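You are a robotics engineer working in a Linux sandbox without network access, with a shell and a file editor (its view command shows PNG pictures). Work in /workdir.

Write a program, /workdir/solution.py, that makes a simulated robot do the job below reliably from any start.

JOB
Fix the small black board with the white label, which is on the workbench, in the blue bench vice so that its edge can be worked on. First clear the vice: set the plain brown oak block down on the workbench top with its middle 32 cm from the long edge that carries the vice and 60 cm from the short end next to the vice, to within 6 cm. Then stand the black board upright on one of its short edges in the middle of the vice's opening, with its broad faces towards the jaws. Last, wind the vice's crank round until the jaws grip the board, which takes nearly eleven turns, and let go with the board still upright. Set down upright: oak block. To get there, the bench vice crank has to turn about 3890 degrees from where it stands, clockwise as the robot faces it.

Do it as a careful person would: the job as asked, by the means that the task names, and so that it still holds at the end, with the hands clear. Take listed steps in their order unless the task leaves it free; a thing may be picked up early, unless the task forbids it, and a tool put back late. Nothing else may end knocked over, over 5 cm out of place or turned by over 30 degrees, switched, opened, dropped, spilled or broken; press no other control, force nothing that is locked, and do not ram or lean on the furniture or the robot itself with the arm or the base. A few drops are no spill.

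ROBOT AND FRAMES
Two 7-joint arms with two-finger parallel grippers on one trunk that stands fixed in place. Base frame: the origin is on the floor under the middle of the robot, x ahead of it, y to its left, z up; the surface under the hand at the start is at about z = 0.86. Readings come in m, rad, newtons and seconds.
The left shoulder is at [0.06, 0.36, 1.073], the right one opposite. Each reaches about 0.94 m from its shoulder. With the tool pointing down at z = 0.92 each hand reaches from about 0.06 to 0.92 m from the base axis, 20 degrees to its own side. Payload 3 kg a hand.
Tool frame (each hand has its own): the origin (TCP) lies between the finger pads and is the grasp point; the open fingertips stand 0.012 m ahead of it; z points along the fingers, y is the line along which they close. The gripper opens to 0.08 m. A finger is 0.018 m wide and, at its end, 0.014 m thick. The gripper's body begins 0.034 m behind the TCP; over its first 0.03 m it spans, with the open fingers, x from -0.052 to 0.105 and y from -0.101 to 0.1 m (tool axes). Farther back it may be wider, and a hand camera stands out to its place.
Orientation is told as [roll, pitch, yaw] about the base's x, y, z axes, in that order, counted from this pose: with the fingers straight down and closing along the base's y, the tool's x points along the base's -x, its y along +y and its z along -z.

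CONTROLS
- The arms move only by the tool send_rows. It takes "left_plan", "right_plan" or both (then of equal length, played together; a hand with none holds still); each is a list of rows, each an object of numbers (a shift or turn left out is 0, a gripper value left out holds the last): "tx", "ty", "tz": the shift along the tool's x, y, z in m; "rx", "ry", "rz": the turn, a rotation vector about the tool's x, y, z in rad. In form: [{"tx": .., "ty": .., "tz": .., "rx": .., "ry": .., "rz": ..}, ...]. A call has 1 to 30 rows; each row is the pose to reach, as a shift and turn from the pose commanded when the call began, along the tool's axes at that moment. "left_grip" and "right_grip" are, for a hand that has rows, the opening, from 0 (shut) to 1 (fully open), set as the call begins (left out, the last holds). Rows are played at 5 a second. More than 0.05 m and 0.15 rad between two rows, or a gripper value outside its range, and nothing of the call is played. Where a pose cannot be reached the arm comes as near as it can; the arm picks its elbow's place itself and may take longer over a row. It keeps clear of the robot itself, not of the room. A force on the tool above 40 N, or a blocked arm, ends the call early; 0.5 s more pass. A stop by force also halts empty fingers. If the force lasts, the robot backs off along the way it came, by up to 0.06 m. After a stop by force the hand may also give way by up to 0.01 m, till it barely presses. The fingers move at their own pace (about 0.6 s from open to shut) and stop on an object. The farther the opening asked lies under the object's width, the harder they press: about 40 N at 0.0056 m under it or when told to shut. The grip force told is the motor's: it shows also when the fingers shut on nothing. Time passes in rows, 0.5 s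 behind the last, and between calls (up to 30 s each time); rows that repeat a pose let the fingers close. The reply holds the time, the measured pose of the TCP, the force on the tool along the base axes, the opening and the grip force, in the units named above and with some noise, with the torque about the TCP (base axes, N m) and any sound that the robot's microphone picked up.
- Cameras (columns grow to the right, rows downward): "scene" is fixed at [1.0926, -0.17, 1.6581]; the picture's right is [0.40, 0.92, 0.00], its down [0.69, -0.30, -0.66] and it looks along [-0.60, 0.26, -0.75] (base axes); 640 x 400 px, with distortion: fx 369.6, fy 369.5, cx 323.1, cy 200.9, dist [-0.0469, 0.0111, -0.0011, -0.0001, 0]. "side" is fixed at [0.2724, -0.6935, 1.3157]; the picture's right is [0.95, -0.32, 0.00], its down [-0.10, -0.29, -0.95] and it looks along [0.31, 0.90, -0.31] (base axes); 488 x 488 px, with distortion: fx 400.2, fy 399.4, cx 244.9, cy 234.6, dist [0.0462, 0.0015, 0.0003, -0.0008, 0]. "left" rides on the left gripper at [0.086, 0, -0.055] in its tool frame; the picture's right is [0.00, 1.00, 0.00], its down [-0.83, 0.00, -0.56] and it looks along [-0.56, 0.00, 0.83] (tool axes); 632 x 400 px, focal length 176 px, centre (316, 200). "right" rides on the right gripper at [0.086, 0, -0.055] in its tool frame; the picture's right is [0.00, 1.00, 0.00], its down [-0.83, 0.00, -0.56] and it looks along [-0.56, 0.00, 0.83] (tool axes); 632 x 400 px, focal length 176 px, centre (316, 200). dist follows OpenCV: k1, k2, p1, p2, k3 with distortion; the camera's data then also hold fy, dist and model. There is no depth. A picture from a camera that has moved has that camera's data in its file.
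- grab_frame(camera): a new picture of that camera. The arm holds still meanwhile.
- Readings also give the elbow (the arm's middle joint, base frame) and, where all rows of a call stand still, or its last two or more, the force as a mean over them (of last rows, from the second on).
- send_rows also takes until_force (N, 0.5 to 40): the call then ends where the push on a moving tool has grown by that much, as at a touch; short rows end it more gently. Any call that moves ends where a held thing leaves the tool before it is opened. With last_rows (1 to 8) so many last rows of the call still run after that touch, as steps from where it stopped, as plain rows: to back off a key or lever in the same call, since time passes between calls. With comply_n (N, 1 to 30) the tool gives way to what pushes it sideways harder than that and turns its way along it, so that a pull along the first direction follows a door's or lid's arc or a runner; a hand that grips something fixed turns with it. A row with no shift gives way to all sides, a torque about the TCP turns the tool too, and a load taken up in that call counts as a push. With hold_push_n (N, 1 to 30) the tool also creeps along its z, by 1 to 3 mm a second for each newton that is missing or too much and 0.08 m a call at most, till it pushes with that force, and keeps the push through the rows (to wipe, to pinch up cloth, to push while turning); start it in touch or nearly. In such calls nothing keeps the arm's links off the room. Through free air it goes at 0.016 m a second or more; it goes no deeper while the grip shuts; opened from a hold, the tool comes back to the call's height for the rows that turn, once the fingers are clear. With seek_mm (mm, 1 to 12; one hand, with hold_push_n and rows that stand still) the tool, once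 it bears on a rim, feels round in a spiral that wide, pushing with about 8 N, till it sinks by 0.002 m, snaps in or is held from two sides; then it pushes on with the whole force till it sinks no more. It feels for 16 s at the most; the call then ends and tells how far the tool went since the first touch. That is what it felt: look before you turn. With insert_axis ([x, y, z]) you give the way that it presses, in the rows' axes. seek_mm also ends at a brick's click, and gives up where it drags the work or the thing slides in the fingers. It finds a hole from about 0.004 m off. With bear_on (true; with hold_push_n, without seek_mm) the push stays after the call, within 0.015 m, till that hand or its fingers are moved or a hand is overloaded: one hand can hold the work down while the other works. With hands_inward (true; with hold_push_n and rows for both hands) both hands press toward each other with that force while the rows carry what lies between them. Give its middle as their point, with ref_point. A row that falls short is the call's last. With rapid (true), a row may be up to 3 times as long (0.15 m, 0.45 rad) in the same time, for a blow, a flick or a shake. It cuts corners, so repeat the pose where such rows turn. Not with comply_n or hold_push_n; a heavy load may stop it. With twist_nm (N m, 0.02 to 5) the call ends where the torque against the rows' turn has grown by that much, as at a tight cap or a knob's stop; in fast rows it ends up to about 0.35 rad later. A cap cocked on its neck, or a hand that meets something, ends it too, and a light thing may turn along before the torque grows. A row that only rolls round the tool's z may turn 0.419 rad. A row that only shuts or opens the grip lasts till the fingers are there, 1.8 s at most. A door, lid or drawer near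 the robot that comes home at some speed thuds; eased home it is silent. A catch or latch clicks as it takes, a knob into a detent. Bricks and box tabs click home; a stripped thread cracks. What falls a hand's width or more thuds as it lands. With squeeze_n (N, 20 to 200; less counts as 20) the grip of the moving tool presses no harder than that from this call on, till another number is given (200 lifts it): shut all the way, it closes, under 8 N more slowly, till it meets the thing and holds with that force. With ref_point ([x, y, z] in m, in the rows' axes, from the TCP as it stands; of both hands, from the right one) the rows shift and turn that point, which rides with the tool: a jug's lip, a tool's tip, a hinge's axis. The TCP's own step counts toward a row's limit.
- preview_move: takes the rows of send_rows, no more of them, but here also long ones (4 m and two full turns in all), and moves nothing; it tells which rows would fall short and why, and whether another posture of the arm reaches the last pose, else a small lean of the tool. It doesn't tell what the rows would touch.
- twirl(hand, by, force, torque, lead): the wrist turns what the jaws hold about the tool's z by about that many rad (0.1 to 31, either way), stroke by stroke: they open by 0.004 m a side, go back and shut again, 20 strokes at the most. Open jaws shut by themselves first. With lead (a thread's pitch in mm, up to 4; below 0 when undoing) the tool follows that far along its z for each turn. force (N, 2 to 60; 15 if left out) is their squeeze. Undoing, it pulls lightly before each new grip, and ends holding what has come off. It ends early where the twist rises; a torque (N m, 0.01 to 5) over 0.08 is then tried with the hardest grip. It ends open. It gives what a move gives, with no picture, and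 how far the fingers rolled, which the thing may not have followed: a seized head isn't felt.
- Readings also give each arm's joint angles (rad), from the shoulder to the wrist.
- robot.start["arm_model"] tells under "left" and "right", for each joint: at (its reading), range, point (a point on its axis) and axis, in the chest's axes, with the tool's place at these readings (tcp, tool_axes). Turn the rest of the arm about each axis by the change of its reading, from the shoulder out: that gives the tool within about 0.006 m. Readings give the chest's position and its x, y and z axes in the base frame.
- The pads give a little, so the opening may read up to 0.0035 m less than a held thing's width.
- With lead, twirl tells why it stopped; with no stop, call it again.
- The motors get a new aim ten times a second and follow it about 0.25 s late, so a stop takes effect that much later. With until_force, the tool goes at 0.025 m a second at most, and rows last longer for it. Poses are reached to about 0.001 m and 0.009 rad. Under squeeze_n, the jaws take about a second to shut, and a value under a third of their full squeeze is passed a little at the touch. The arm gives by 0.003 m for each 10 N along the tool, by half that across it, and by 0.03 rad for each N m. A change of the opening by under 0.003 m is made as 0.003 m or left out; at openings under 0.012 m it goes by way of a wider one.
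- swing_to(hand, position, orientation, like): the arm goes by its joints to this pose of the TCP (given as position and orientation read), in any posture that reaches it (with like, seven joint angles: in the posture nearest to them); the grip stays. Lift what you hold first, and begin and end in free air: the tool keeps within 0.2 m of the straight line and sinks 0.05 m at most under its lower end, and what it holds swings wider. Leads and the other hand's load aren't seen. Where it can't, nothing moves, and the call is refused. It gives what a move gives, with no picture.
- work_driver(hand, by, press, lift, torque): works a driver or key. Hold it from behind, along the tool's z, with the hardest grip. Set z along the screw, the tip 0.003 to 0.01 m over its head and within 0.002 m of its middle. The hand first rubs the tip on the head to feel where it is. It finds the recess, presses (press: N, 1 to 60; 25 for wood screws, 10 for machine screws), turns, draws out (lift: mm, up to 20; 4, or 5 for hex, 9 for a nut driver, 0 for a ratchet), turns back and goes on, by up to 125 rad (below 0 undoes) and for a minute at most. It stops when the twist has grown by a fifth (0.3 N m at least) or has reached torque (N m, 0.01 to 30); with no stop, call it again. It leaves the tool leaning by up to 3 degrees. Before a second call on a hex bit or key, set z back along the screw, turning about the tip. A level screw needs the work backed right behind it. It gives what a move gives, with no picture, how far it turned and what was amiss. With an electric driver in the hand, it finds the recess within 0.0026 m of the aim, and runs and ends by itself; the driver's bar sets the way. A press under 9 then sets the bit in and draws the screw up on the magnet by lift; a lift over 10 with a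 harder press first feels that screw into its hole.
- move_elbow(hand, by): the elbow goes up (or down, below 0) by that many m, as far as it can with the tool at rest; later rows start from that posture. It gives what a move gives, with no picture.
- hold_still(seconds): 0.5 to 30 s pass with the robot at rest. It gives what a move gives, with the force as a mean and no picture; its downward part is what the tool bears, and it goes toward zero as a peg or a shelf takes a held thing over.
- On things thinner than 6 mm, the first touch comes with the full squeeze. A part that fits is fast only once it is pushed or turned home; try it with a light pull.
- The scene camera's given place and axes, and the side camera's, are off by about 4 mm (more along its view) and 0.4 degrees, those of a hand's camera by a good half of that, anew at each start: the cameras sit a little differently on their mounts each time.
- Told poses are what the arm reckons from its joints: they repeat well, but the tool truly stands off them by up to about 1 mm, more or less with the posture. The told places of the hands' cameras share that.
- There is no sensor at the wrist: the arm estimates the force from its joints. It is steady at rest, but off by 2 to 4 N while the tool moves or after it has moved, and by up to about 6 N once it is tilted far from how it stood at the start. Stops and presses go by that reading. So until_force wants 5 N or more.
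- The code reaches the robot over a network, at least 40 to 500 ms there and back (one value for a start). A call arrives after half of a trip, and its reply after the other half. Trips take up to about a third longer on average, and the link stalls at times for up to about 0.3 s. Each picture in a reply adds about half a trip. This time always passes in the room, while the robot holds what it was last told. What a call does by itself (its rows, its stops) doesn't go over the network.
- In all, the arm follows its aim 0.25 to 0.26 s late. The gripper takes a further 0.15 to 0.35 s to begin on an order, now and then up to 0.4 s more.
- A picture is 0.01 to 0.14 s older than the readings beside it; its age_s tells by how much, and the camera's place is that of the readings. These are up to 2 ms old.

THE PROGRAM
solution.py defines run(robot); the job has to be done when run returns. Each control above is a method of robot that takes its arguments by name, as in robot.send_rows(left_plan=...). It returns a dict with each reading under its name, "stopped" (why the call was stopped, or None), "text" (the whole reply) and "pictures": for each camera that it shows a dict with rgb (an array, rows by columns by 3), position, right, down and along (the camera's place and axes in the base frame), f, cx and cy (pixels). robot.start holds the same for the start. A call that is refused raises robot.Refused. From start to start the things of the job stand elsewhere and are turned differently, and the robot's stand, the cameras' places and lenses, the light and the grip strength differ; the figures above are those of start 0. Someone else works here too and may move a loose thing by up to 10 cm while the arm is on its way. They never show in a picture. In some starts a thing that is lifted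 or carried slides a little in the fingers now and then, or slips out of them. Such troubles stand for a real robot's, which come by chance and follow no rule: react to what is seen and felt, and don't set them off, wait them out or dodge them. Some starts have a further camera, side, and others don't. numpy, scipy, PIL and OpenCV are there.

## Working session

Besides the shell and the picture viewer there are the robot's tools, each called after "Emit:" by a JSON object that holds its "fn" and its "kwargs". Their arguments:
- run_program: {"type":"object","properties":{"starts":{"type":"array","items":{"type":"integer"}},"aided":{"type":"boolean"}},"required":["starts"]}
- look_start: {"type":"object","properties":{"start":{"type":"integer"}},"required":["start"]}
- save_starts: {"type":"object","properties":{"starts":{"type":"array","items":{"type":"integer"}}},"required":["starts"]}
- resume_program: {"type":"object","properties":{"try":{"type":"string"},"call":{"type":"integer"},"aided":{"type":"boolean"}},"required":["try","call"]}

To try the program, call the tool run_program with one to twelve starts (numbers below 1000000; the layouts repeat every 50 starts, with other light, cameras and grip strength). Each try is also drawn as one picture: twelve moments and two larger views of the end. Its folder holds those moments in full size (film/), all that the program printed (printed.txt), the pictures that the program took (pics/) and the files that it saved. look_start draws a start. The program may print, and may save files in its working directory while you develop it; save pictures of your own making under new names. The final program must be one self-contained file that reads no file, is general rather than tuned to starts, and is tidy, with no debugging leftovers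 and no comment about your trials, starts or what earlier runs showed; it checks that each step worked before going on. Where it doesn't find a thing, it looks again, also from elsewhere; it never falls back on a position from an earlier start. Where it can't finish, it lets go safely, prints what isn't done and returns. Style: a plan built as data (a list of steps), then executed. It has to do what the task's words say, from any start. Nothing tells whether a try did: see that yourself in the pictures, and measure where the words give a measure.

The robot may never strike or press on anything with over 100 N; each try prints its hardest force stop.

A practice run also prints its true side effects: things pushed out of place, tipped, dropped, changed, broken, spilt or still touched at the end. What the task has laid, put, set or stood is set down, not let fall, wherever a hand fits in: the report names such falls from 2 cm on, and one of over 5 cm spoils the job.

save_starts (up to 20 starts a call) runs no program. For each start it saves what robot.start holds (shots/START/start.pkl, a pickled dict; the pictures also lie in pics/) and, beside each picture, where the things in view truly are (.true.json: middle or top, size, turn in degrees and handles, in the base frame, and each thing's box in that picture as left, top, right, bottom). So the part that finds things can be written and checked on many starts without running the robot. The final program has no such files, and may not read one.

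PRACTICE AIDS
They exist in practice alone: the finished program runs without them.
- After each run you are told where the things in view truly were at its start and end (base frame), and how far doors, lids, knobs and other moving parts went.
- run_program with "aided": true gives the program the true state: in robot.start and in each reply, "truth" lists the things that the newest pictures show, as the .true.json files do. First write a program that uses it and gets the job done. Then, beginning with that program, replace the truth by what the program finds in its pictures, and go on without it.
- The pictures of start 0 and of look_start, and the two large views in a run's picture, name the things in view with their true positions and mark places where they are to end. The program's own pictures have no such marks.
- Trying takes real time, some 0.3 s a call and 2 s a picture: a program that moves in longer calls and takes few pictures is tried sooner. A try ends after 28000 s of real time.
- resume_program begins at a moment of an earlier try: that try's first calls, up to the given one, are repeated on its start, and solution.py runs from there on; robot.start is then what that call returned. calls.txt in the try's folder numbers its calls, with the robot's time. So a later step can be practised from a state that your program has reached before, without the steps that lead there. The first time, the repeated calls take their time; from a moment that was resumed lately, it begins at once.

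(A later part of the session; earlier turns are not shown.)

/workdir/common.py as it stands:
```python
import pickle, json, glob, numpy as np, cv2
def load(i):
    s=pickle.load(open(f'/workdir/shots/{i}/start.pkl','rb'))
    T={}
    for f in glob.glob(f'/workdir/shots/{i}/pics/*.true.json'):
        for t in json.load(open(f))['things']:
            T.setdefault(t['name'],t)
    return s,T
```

View /workdir/v/z.png

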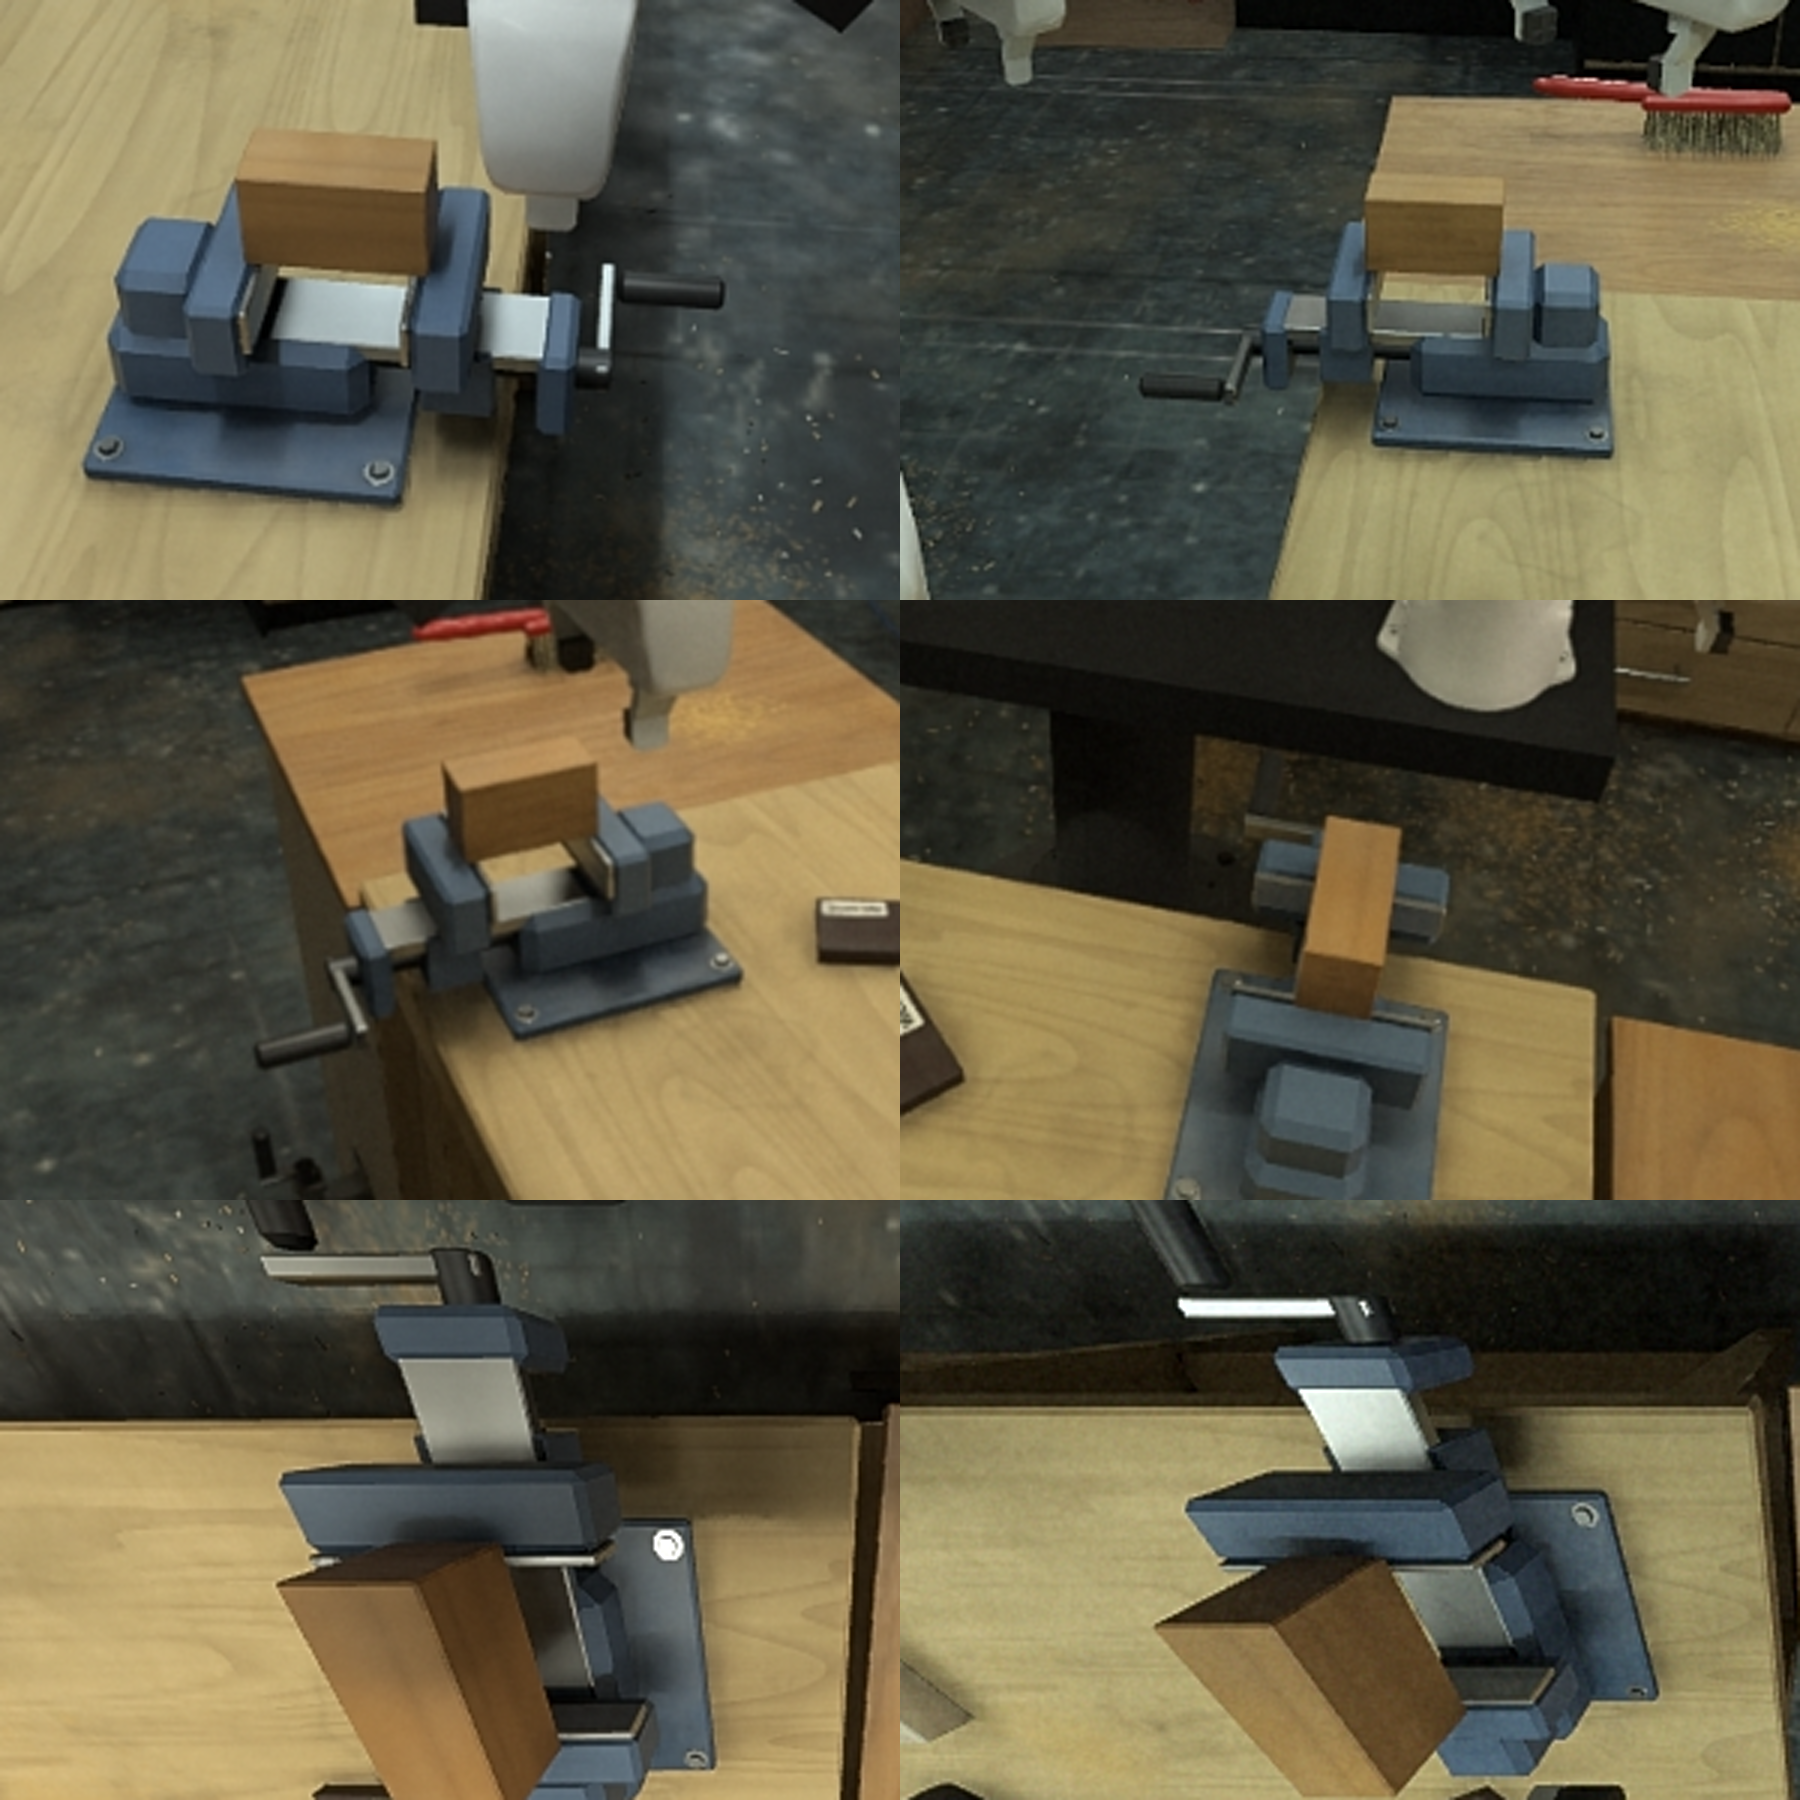

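```bash
cd /workdir; cat >> common.py <<'E'
from scipy.spatial.transform import Rotation as Rot
def proj(p,P):
    P=np.atleast_2d(np.asarray(P,float))-np.asarray(p['position'])
    z=P@np.asarray(p['along']); x=P@np.asarray(p['right'])/z; y=P@np.asarray(p['down'])/z
    if 'dist' in p:
        k1,k2,p1,p2,k3=p['dist']; r=x*x+y*y; g=1+k1*r+k2*r*r+k3*r**3
        x,y=x*g+2*p1*x*y+p2*(r+2*x*x), y*g+p1*(r+2*y*y)+2*p2*x*y
    return np.stack([p['f']*x+p['cx'],p.get('fy',p['f'])*y+p['cy']],1)
def ortho(p,o,ex,ey,xr,yr,res):
    xs=np.arange(xr[0],xr[1],res); ys=np.arange(yr[0],yr[1],res)
    X,Y=np.meshgrid(xs,ys)
    P=np.asarray(o)+X[...,None]*np.asarray(ex)+Y[...,None]*np.asarray(ey)
    uv=proj(p,P.reshape(-1,3)).reshape(X.shape+(2,)).astype(np.float32)-0.5
    return cv2.remap(np.ascontiguousarray(p['rgb'][:,:,::-1]),uv[...,0],uv[...,1],cv2.INTER_CUBIC)
def grid(im,xr,yr,res,step=0.02):
    im=im.copy(); o=im.copy()
    for x in np.arange(np.ceil(xr[0]/step)*step,xr[1],step):
        u=int(round((x-xr[0])/res)); cv2.line(o,(u,0),(u,im.shape[0]),(0,255,255),1); cv2.putText(im,'%d'%round(x*1000),(u+1,12),0,0.35,(0,255,0),1)
    for y in np.arange(np.ceil(yr[0]/step)*step,yr[1],step):
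        v=int(round((y-yr[0])/res)); cv2.line(o,(0,v),(im.shape[1],v),(0,255,255),1); cv2.putText(im,'%d'%round(y*1000),(1,v-2),0,0.35,(0,255,0),1)
    return cv2.addWeighted(im,0.75,o,0.25,0)
E
python3 -c "
from common import *
c=[]
for i in range(40):
    s,T=load(i)
    for cam in ['scene','side']:
      for h in ['left','right']:
        p=s['pictures'][cam]; t=np.array(s[h+'_position']); d=t-[0,0,-0.05]-p['position']; n=np.linalg.norm(d)
        uv=proj(p,t)[0]
        if 0<uv[1]<p['rgb'].shape[0] and 0<uv[0]<p['rgb'].shape[1]: c.append((abs(d[1])/n,n,i,cam,h))
c.sort(reverse=True); print(c[:12])
ims=[]
for _,_,i,cam,h in c[:6]:
    s,T=load(i)
    xr=(-0.1,0.14);yr=(-0.2,0.04)
    ims.append(grid(ortho(s['pictures'][cam],s[h+'_position'],[-1,0,0],[0,0,-1],xr,yr,0.0004),xr,yr,0.0004))
cv2.imwrite('v/z.png',np.vstack([np.hstack(ims[r*3:r*3+3]) for r in range(2)]))
"
```

```text
[(np.float64(0.9997768519801631), np.float64(0.9596141359942547), 26, 'side', 'right'), (np.float64(0.9994510560822246), np.float64(1.0788922513393078), 19, 'side', 'right'), (np.float64(0.9960682542453247), np.float64(0.6005612541614719), 19, 'side', 'left'), (np.float64(0.994945261043121), np.float64(0.6143051521841568), 11, 'side', 'right'), (np.float64(0.9935364583233003), np.float64(1.2340765049217979), 39, 'side', 'left'), (np.float64(0.9931579388484726), np.float64(1.218235240009088), 7, 'side', 'left'), (np.float64(0.9901632213326338), np.float64(1.0034709213524824), 35, 'side', 'right'), (np.float64(0.9881301712699149), np.float64(1.135983934745558), 20, 'side', 'left'), (np.float64(0.9875670802300005), np.float64(1.7943084935428468), 4, 'side', 'right'), (np.float64(0.9837132419278264), np.float64(1.1680233131235012), 38, 'side', 'left'), (np.float64(0.983203450719002), np.float64(1.0997723809952675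), 1, 'side', 'left'), (np.float64(0.9821881511800679), np.float64(1.1678006893301613), 11, 'side', 'left')]
```

View /workdir/v/z.png

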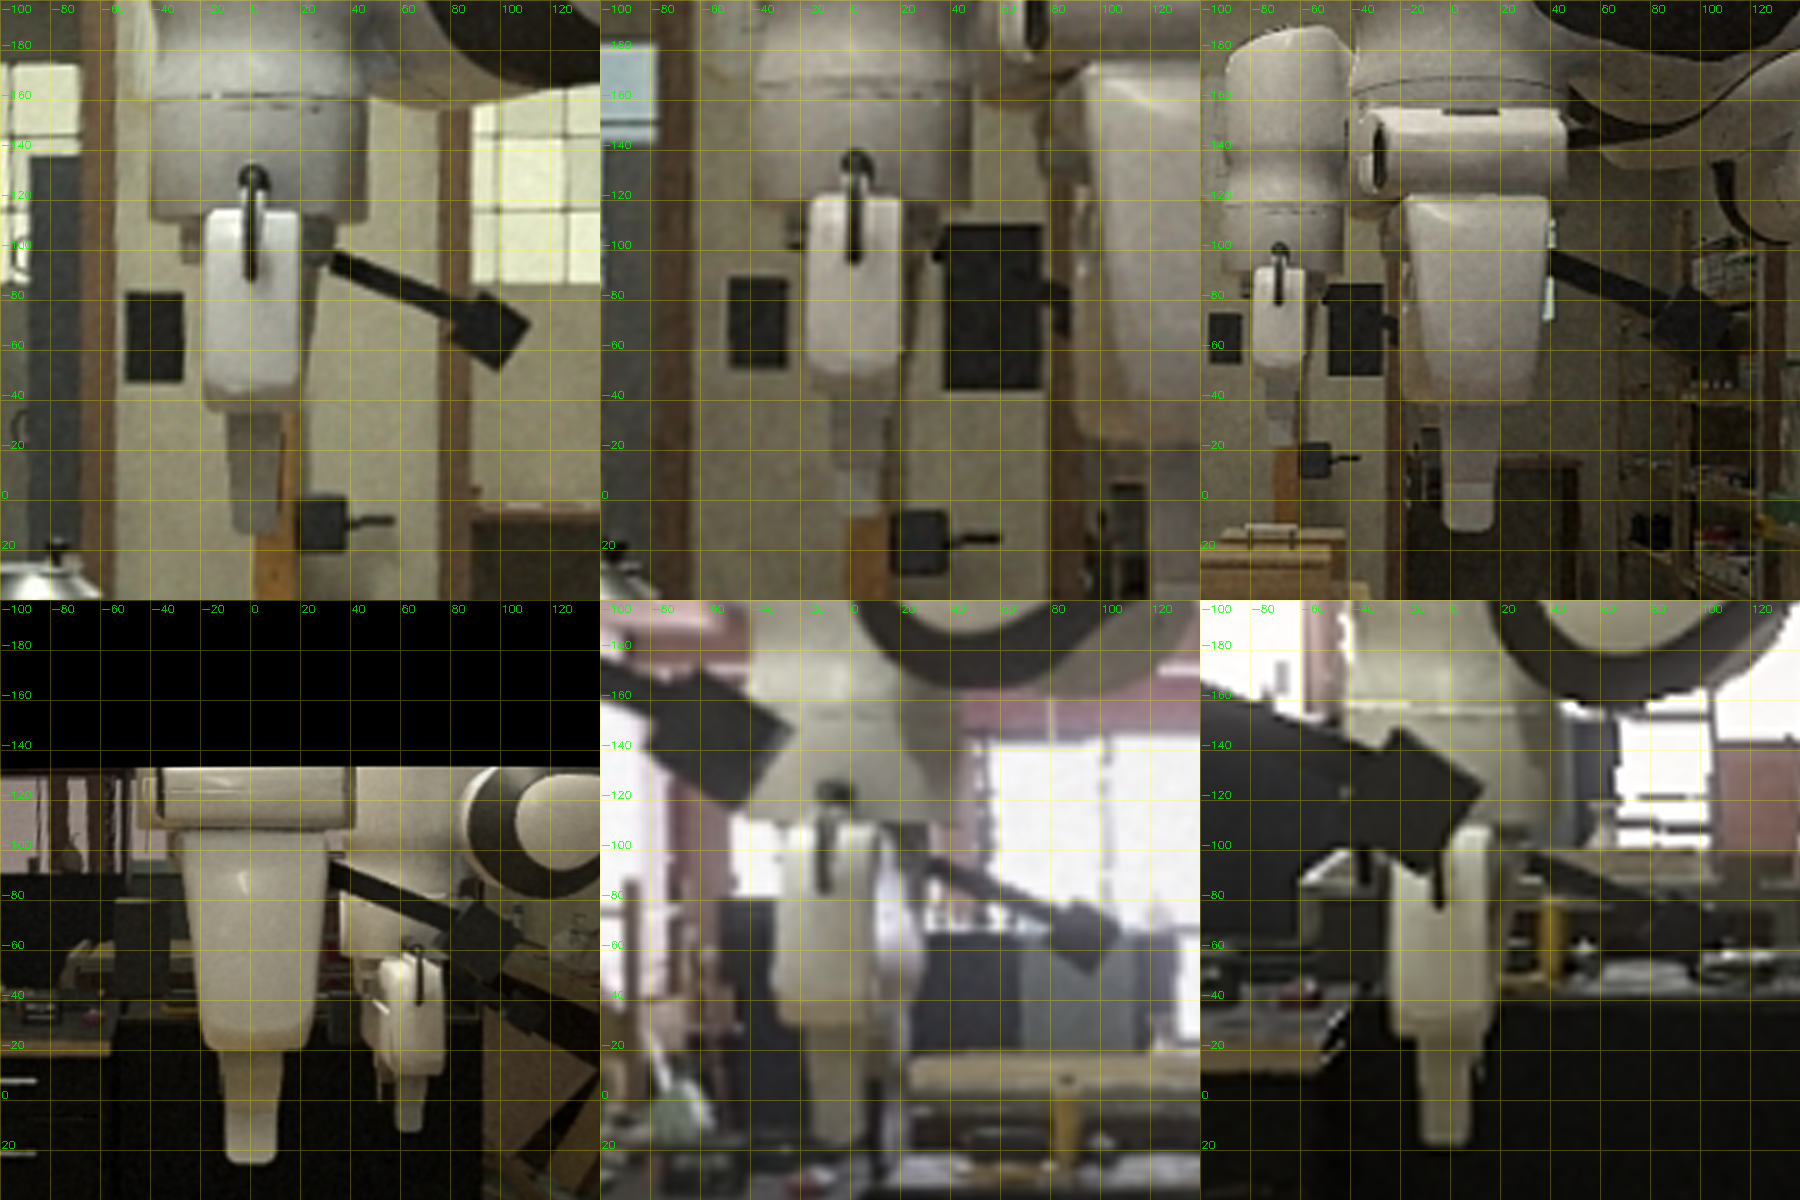

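```bash
cd /workdir; python3 -c "
from common import *
def vf(T):
    v=T['vice throat']; a=np.radians(v['yaw']); return np.array(v['top'])*[1,1,0]+[0,0,0.86],np.array([np.cos(a),np.sin(a),0]),np.array([-np.sin(a),np.cos(a),0])
c=[]
for i in range(40):
    s,T=load(i); o,ex,ey=vf(T)
    for cam in ['scene','side']:
        p=s['pictures'][cam]; d=o+[0,0,0.08]-p['position']; n=np.linalg.norm(d)
        c.append((abs(d@ey)/n,n/p['f'],i,cam))
c=[k for k in c if k[1]<0.002]
c.sort(reverse=True); print(c[:8])
ims=[]
for _,_,i,cam in c[:4]:
    s,T=load(i); o,ex,ey=vf(T)
    xr=(-0.24,0.14);yr=(-0.2,0.04)
    ims.append(grid(ortho(s['pictures'][cam],o,ex,[0,0,-1],xr,yr,0.0004),xr,yr,0.0004))
cv2.imwrite('v/z.png',np.vstack([np.hstack(ims[r*2:r*2+2]) for r in range(2)]))
# bench plan
ims=[]
for i in [3,8]:
    s,T=load(i); o,ex,ey=vf(T)
    xr=(-1.1,0.5);yr=(-0.7,0.7)
    ims.append(grid(ortho(s['pictures']['scene'],o,ey,ex,xr,yr,0.0017),xr,yr,0.0017,0.1))
cv2.imwrite('v/z2.png',np.hstack(ims))
"
```

```text
[(np.float64(0.9358462426950129), np.float64(0.0019004895444912429), 19, 'side'), (np.float64(0.9325532868895761), np.float64(0.0019731070385310373), 17, 'side'), (np.float64(0.9295555605467896), np.float64(0.0017035050350199317), 6, 'side'), (np.float64(0.9252736747383299), np.float64(0.0015900864192922178), 24, 'side'), (np.float64(0.9108664958582082), np.float64(0.00152534048979586), 13, 'side'), (np.float64(0.9079822489794813), np.float64(0.0016757858497938169), 32, 'side'), (np.float64(0.8988854799862173), np.float64(0.0016647803100414964), 34, 'side'), (np.float64(0.8980846438844367), np.float64(0.0015312492353148114), 26, 'side')]
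```

View /workdir/v/z.png

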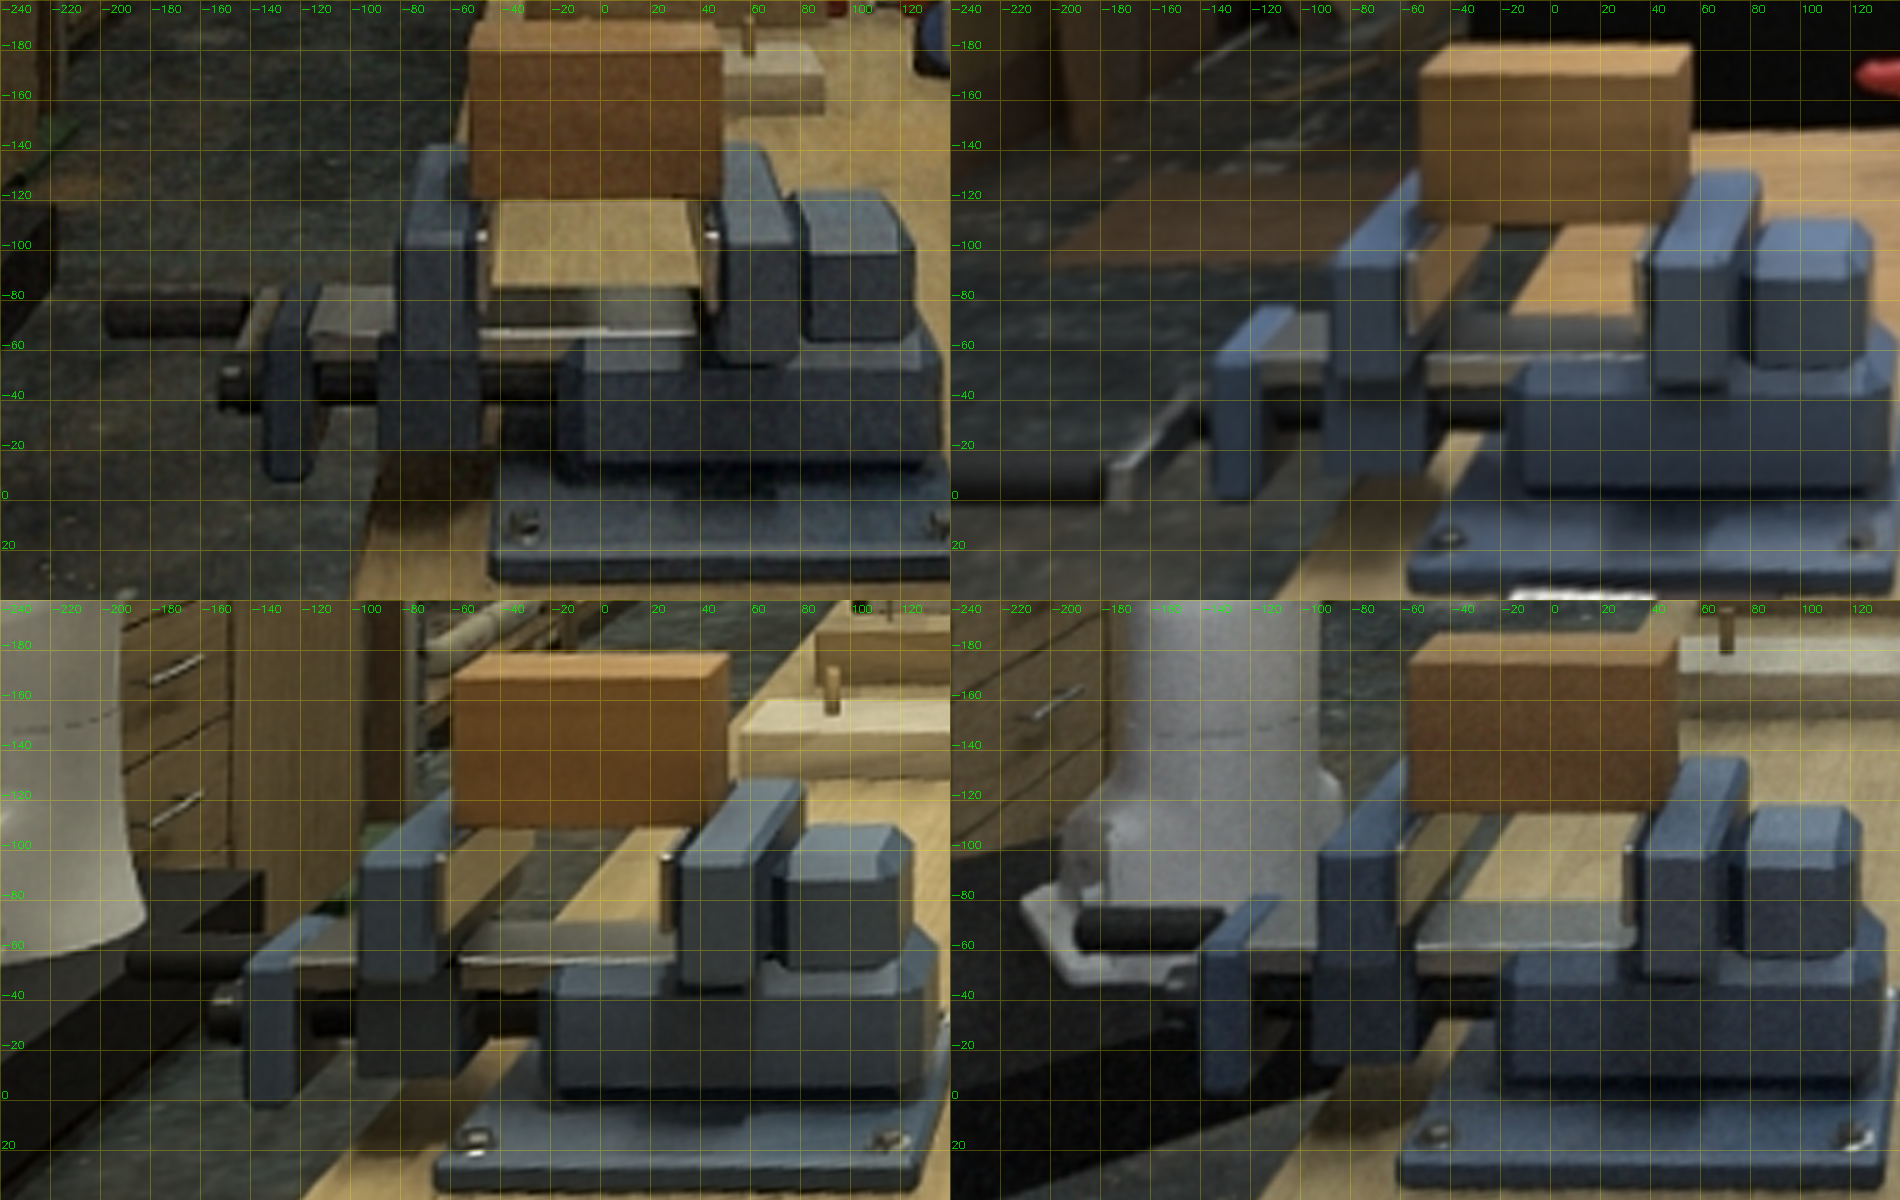

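View /workdir/v/z2.png

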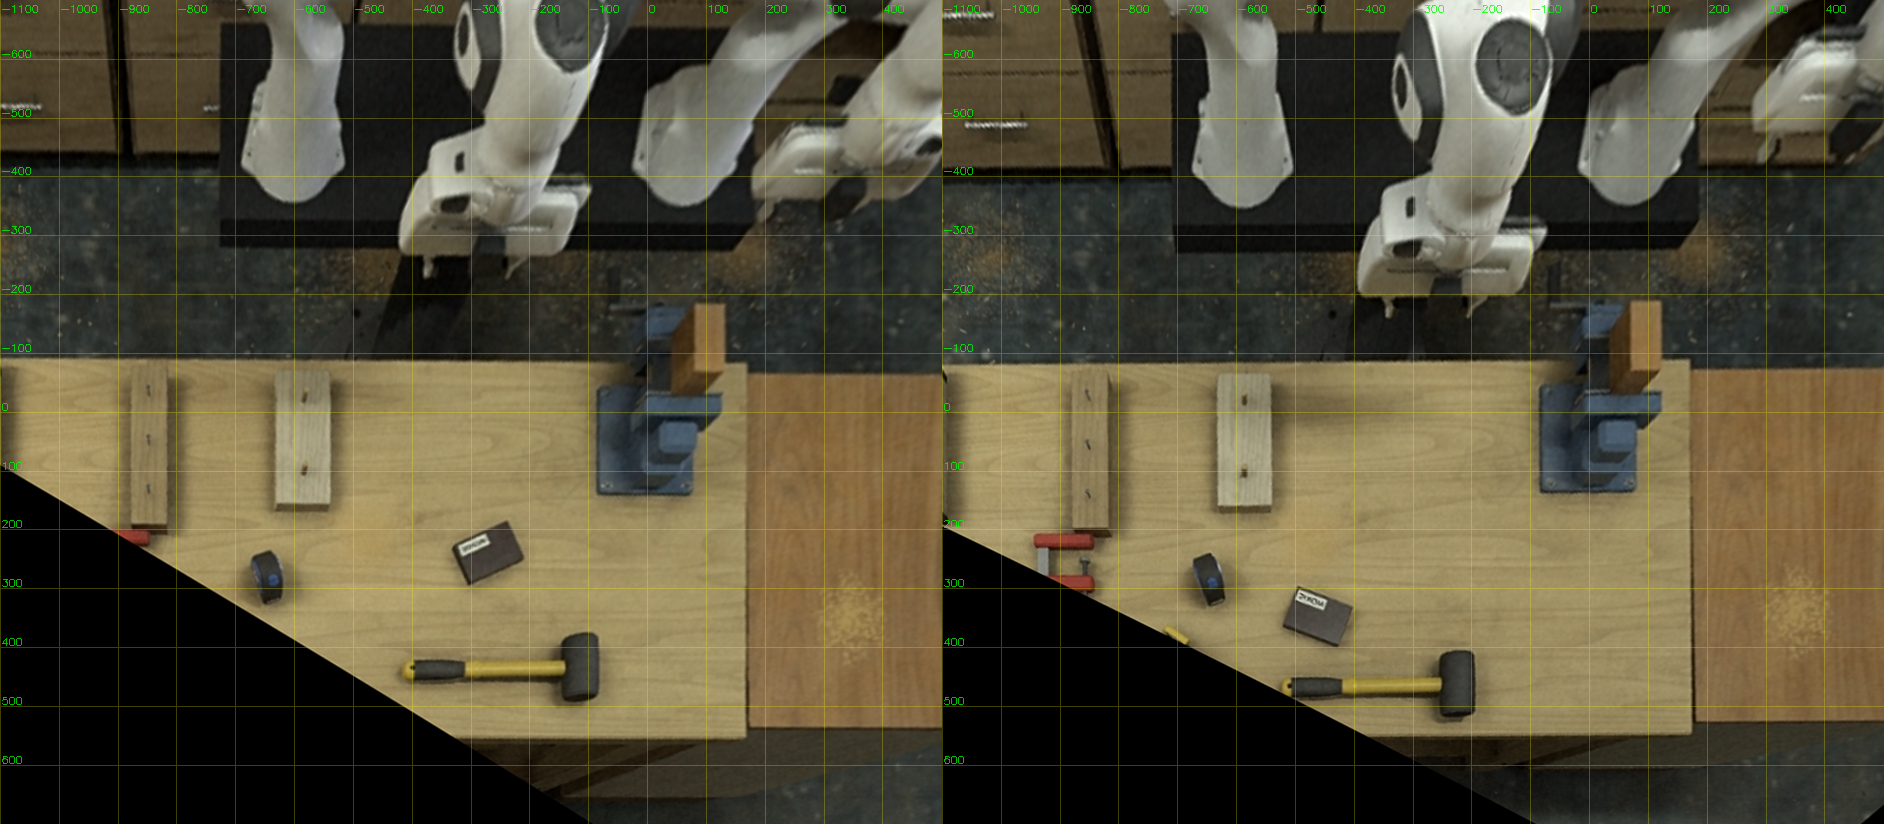

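```bash
mkdir -p /workdir/dev; cd /workdir; cat > dev/lib0.py <<'E'
import numpy as np, cv2, pickle
from scipy.spatial.transform import Rotation as Rot, Slerp
UP=np.array([0,0,1.]); DOWN=np.diag([-1.,1,-1])
def rot(axis,a): return Rot.from_rotvec(np.asarray(axis,float)*a).as_matrix()
def eul2R(e): return Rot.from_euler('xyz',e).as_matrix()@DOWN
def R2eul(R): return Rot.from_matrix(R@DOWN).as_euler('xyz')
class Kin:
    def __init__(s,m,chest):
        s.at=np.array(m['at']); s.lo,s.hi=np.array(m['range']).T
        s.pt=np.array(m['point'])+chest; ax=np.array(m['axis']); s.ax=ax/np.linalg.norm(ax,axis=1)[:,None]
        s.tcp=np.array(m['tcp'])+chest; s.R=Rot.from_matrix(np.array(m['tool_axes']).T).as_matrix()
        s.K=np.array([np.cross(np.eye(3),a) for a in s.ax]); s.K2=s.K@s.K
    def fk(s,q):
        q=np.atleast_2d(q); n=len(q); R=np.tile(np.eye(3),(n,1,1)); t=np.zeros((n,3)); P=[];A=[]
        for j in range(7):
            p=R@s.pt[j]+t; P.append(p); A.append(R@s.ax[j])
            d=(q[:,j]-s.at[j])[:,None,None]
            R=R@(np.eye(3)+np.sin(d)*s.K[j]+(1-np.cos(d))*s.K2[j]); t=p-R@s.pt[j]
        return R@s.tcp+t,R@s.R,np.stack(P,1),np.stack(A,1)
    def ik(s,p,R,q,it=60,margin=0.05):
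        q=np.atleast_2d(q).astype(float).copy()
        for k in range(it):
            x,Q,P,A=s.fk(q)
            e=np.hstack([p-x,0.3*Rot.from_matrix(R@Q.transpose(0,2,1)).as_rotvec()])
            J=np.concatenate([np.cross(A,x[:,None]-P),0.3*A],2).transpose(0,2,1)
            dq=(J.transpose(0,2,1)@np.linalg.solve(J@J.transpose(0,2,1)+4e-4*np.eye(6),e[...,None]))[...,0]
            dq/=np.maximum(1,np.abs(dq).max(1,keepdims=True)/0.4)
            q=np.clip(q+dq,s.lo+margin,s.hi-margin)
        return q,np.linalg.norm(e,axis=1)
class Arm:
    def __init__(s,bot,name):
        s.bot=bot; s.n=name; st=bot.last
        s.sync()
        if 'arm_model' in st: s.kin=Kin(st['arm_model'][name],np.array(st['chest position']))
    def sync(s): s.p,s.R=s.meas()
    def meas(s): r=s.bot.last; return np.array(r[s.n+'_position']),eul2R(r[s.n+'_orientation'])
    def get(s,k): return np.array(s.bot.last[s.n+'_'+k])
    def rows(s,poses):
        out=[]
        for p,R in poses:
            t=s.R.T@(p-s.p); r=Rot.from_matrix(s.R.T@R).as_rotvec()
            out.append(dict(zip(['tx','ty','tz','rx','ry','rz'],map(float,[*t,*r]))))
        return out
    def play(s,poses,grip=None,**kw):
        for i in range(0,len(poses),30):
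            ch=poses[i:i+30]; a={s.n+'_plan':s.rows(ch)}
            if grip is not None: a[s.n+'_grip']=grip
            r=s.bot.do('send_rows',**a,**kw)
            s.p,s.R=ch[-1]
            if r['stopped']: s.sync(); break
        return r
    def line(s,p,R=None,step=0.03,ang=0.12):
        R=s.R if R is None else R; p=np.array(p,float); rv=Rot.from_matrix(R@s.R.T).as_rotvec()
        n=int(max(1,np.ceil(np.linalg.norm(p-s.p)/step),np.ceil(np.linalg.norm(rv)/ang)))
        return [(s.p+(p-s.p)*k/n,rot(rv,k/n)@s.R) for k in range(1,n+1)]
    def move(s,p,R=None,step=0.03,ang=0.12,grip=None,**kw):
        r=s.play(s.line(p,R,step,ang),grip,**kw)
        pm,Rm=s.meas()
        print(s.n,'move',np.round(p,3),'err mm',np.round((pm-p)*1000,1),'F',s.get('force'),'w',s.get('grip_width'),'q',s.get('joint angles'),r['stopped'])
        return r
    def grip(s,g,n=5,**kw):
        r=s.play([(s.p,s.R)]*n,g,**kw); print(s.n,'grip',s.get('grip_width'),s.get('grip_force'),s.get('force'),r['stopped']); return r
    def swing(s,p,R,like=None):
        kw={} if like is None else {'like':[float(v) for v in like]}
        r=s.bot.do('swing_to',hand=s.n,position=[float(v) for v in p],orientation=[float(v) for v in R2eul(R)],**kw)
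        s.sync(); print(s.n,'swing err',np.round((s.p-p)*1000,1),s.get('joint angles'),r['stopped']); return r
class Bot:
    def __init__(s,robot):
        s.robot=robot; s.last=dict(robot.start); s.L=Arm(s,'left'); s.Rr=Arm(s,'right'); s.truth={}; s.note(robot.start); s.k=0
    def note(s,r):
        for t in r.get('truth') or []: s.truth[t['name']]=t
    def do(s,name,**kw):
        r=getattr(s.robot,name)(**kw); s.last.update(r); s.note(r); return r
    def grab(s,cam,tag=None):
        r=s.do('grab_frame',camera=cam); s.k+=1
        pickle.dump(r,open(f'g_{s.k:02d}_{tag or cam}.pkl','wb')); return r['pictures'][cam]
E
cat > dev/e1.py <<'E'
def run(robot):
    b=Bot(robot); L,R=b.L,b.Rr
    print(robot.start.keys()); print(str(robot.start['truth'])[:300])
    v=b.truth['vice throat']; a=np.radians(v['yaw']); V=rot(UP,a); o=np.array(v['top'])*[1,1,0]+[0,0,0.86]
    W=lambda x,y,z:o+V@[x,y,z]
    T=lambda tilt,yaw=0:V@rot(UP,np.radians(yaw))@rot([0,1,0],-np.radians(tilt))@DOWN
    r=L.move(W(0.0,0,0.30),T(0)); print(r['text'], r['pictures'].keys()); b.grab('left')
    L.move(W(-0.10,0,0.28),T(0)); b.grab('left')
    L.move([0.35,0.65,1.25],DOWN)
    R.move(W(0,0,0.30),T(25)); b.grab('right')
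    R.move(W(0,0,0.16),T(25),step=0.02); R.grip(0.0); b.grab('right')
    R.move(W(0,0,0.22),step=0.015); R.move(W(0.23,-0.42,0.22)); R.move(W(0.23,-0.42,0.06)); 
    r=R.move(W(0.23,-0.42,0.03),step=0.004,until_force=6); print(r['text'])
    R.grip(1.0); R.move(W(0.2,-0.42,0.25)); b.grab('right')
    R.move(W(0.0,0,0.25),T(25)); b.grab('right')
    R.move(W(-0.10,-0.07,0.22),T(25)); b.grab('right')
    R.move(W(-0.188,-0.07,0.16),T(35)); b.grab('right')
    R.move(W(-0.19,-0.07,0.04),T(35),step=0.015); b.grab('right')
    R.grip(0.0,squeeze_n=20); b.grab('right'); b.grab('scene')
    ph=0
    for k in range(8):
        poses=[]
        for i in range(6):
            ph+=np.radians(7.5); poses.append((W(-0.19,-0.07*np.cos(ph),0.04-0.07*np.sin(ph)),R.R))
        r=R.play(poses); b.grab('right')
        print(round(np.degrees(ph)),V.T@R.get('force'),V.T@R.get('ft_torque'),np.round((R.meas()[0]-R.p)*1000,1),R.get('grip_width'),R.get('grip_force'),R.get('joint angles'),b.truth['bench vice crank']['now'],r['stopped'])
        if r['stopped']: break
E
cat dev/lib0.py dev/e1.py > solution.py
```

```text
(no output)
```

Emit:
{"fn": "run_program", "kwargs": {"starts": [2], "aided": true}}

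```text
start 2: the program ran to its end; ended at 56 s after 44 calls; force stops 0; side effects: vice crank is still touched; picture: runs/003_start2/film.png
truly, at the start (base frame, m): oak block for the vice middle [0.59, 0.22, 1.01], turned 0.0 degrees; assembly bench middle [0.82, -0.65, 0.43], turned 0.0 degrees; finish sample middle [0.906, 0.189, 0.868], turned 84.0 degrees; vice throat top [0.59, 0.22, 0.93], turned 0.0 degrees; bench vice crank middle [0.428, 0.176, 0.9], turned to 0.0 degrees (shut 0.0, open 4680.0); bench vice moving jaw middle [0.529, 0.22, 0.939], slid to 0.0 (shut 0.0, open 0.078); drawer side with dowels first dowel middle [0.59, -0.36, 0.901], slid to 0.0 (shut 0.0, open 0.016)
truly, at the end (base frame, m): oak block for the vice middle [0.82, -0.2, 0.89], turned 0.0 degrees; assembly bench middle [0.82, -0.65, 0.43], turned 0.0 degrees; finish sample middle [0.906, 0.189, 0.868], turned 84.0 degrees; vice throat top [0.59, 0.22, 0.93], turned 0.0 degrees; bench vice crank middle [0.428, 0.176, 0.9], turned to 359.7 degrees (shut 0.0, open 4680.0); bench vice moving jaw middle [0.535, 0.22, 0.939], slid to 0.006 (shut 0.0, open 0.078)
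truly, parts that move: bench vice crank turns from 0 (shut) to 4680 (open) degrees: 0 at the start, 0 to 359.7 on the way, 359.7 at the end; bench vice moving jaw slides from 0 (shut) to 78 (open) mm: 0 at the start, 0 to 6 on the way, 6 at the end; drawer side with dowels first dowel slides from 0 (shut) to 16 (open) mm: 0 at the start, 0 to 0 on the way, 0 at the end; drawer side with dowels second dowel slides from 0 (shut) to 16 (open) mm: 0 at the start, 0 to 0 on the way, 0 at the end; first bar clamp spindle slides from 0 (shut) to 20 (open) mm: 0 at the start, 0 to 0 on the way, 0 at the end
: [-0.042, 0.3839, 1.3821]
right_position: [0.8205, -0.1998, 0.8997]
right_orientation: [0.0, -0.438, -0.001]
right_force: [-1.1, -0.3, -0.3]
right_ft_torque: [0.16, -0.22, 0.1]
right_grip_width: 0.0449
right_grip_force: 30.1
right_joint angles: [0.188, 0.738, 0.023, 1.574, -0.257, 0.412, 0.417]
right_elbow: [0.328, -0.3071, 1.2509]
right joints allow a turn about the tool's z of: [2.269, -4.538]
chest position: [-0.0001, -0.0001, 1.0731]
chest axes: [[1.0, 0.0, 0.0], [0.0, 1.0, 0.0], [0.0, 0.0, 1.0]]
stopped in row 8 (right hand): the force on the tool changed by as much as was asked; the commanded pose now lies on the row's line, as far along as the tool got
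right grip 0.0799 0.1 [-0.3  0.5  0.2] None
right move [ 0.79 -0.2   1.11] err mm [ 0.2  0.1 -0.6] F [ 0.5  0.8 -0.2] w 0.0799 q [ 0.169  0.389  0.073  1.58  -0.185  0.754  0.34 ] None
right move [0.59 0.22 1.11] err mm [ 0.1 -0.9  0.2] F [ 1.1 -0.1  0.9] w 0.0799 q [ 0.801  0.63   0.15   1.157 -0.483  1.124  1.075] None
right move [0.49 0.15 1.08] err mm [-0.7 -1.4 -0.1] F [-0.1 -0.1  0.2] w 0.0799 q [ 0.782  0.23   0.169  1.831 -0.51   0.881  1.232] None
right move [0.402 0.15  1.02 ] err mm [-1.  -0.7  0.3] F [ 1.3 -0.6  0.2] w 0.0799 q [ 0.908  0.155  0.175  2.098 -0.859  0.771  1.674] None
right move [0.4  0.15 0.9 ] err mm [-1.  -1.   0.7] F [ 0.2 -0.3  0.9] w 0.0799 q [ 0.935  0.37   0.122  2.105 -1.098  0.641  1.941] None
right grip 0.0194 17.7 [ 0.8  3.7 -0.4] None
45 [-2.9 -6.5  1.3] [ 0.39 -0.23  0.29] [-1.1 -3.1 -0.8] 0.0201 19.6 [ 0.967  0.513  0.099  2.018 -1.173  0.62   2.04 ] 41.2 None
90 [ 0.6 -1.5  0.5] [ 0.17 -0.1  -0.1 ] [-0.5 -1.5 -1.7] 0.0194 18.5 [ 1.004  0.661  0.119  1.826 -1.122  0.681  2.002] 88.8 None
135 [-0.1 -5.6  0.2] [ 0.32 -0.21 -0.07] [-0.8 -1.9  0.1] 0.0201 19.8 [ 1.025  0.728  0.157  1.653 -1.035  0.773  1.904] 132.7 None
180 [-0.5  2.4  0.8] [ 0.01 -0.26 -0.04] [-0.8 -0.1  0.1] 0.0197 19.4 [ 1.026  0.696  0.19   1.578 -0.96   0.86   1.808] 174.0 None
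225 [ 6.8 18.2  6.3] [ 0.71 -0.02  0.  ] [-0.8  6.   6.4] 0.0194 18.1 [ 0.997  0.562  0.209  1.665 -0.927  0.866  1.768] 217.3 None
270 [ 1.   1.2 11.8] [ 0.18  0.   -0.06] [-1.2  1.1  6.9] 0.0194 18.6 [ 0.948  0.396  0.209  1.866 -0.918  0.826  1.756] 269.4 None
315 [0.3 3.6 1. ] [ 0.31 -0.03 -0.06] [-1.4  0.7  1.3] 0.0201 20.0 [ 0.915  0.319  0.18   2.047 -0.984  0.717  1.827] 314.3 None
360 [0.8 3.2 1.1] [ 0.35 -0.1   0.01] [-1.2  0.2  0.4] 0.0194 18.0 [ 0.918  0.372  0.14   2.101 -1.103  0.644  1.948] 359.7 None
```

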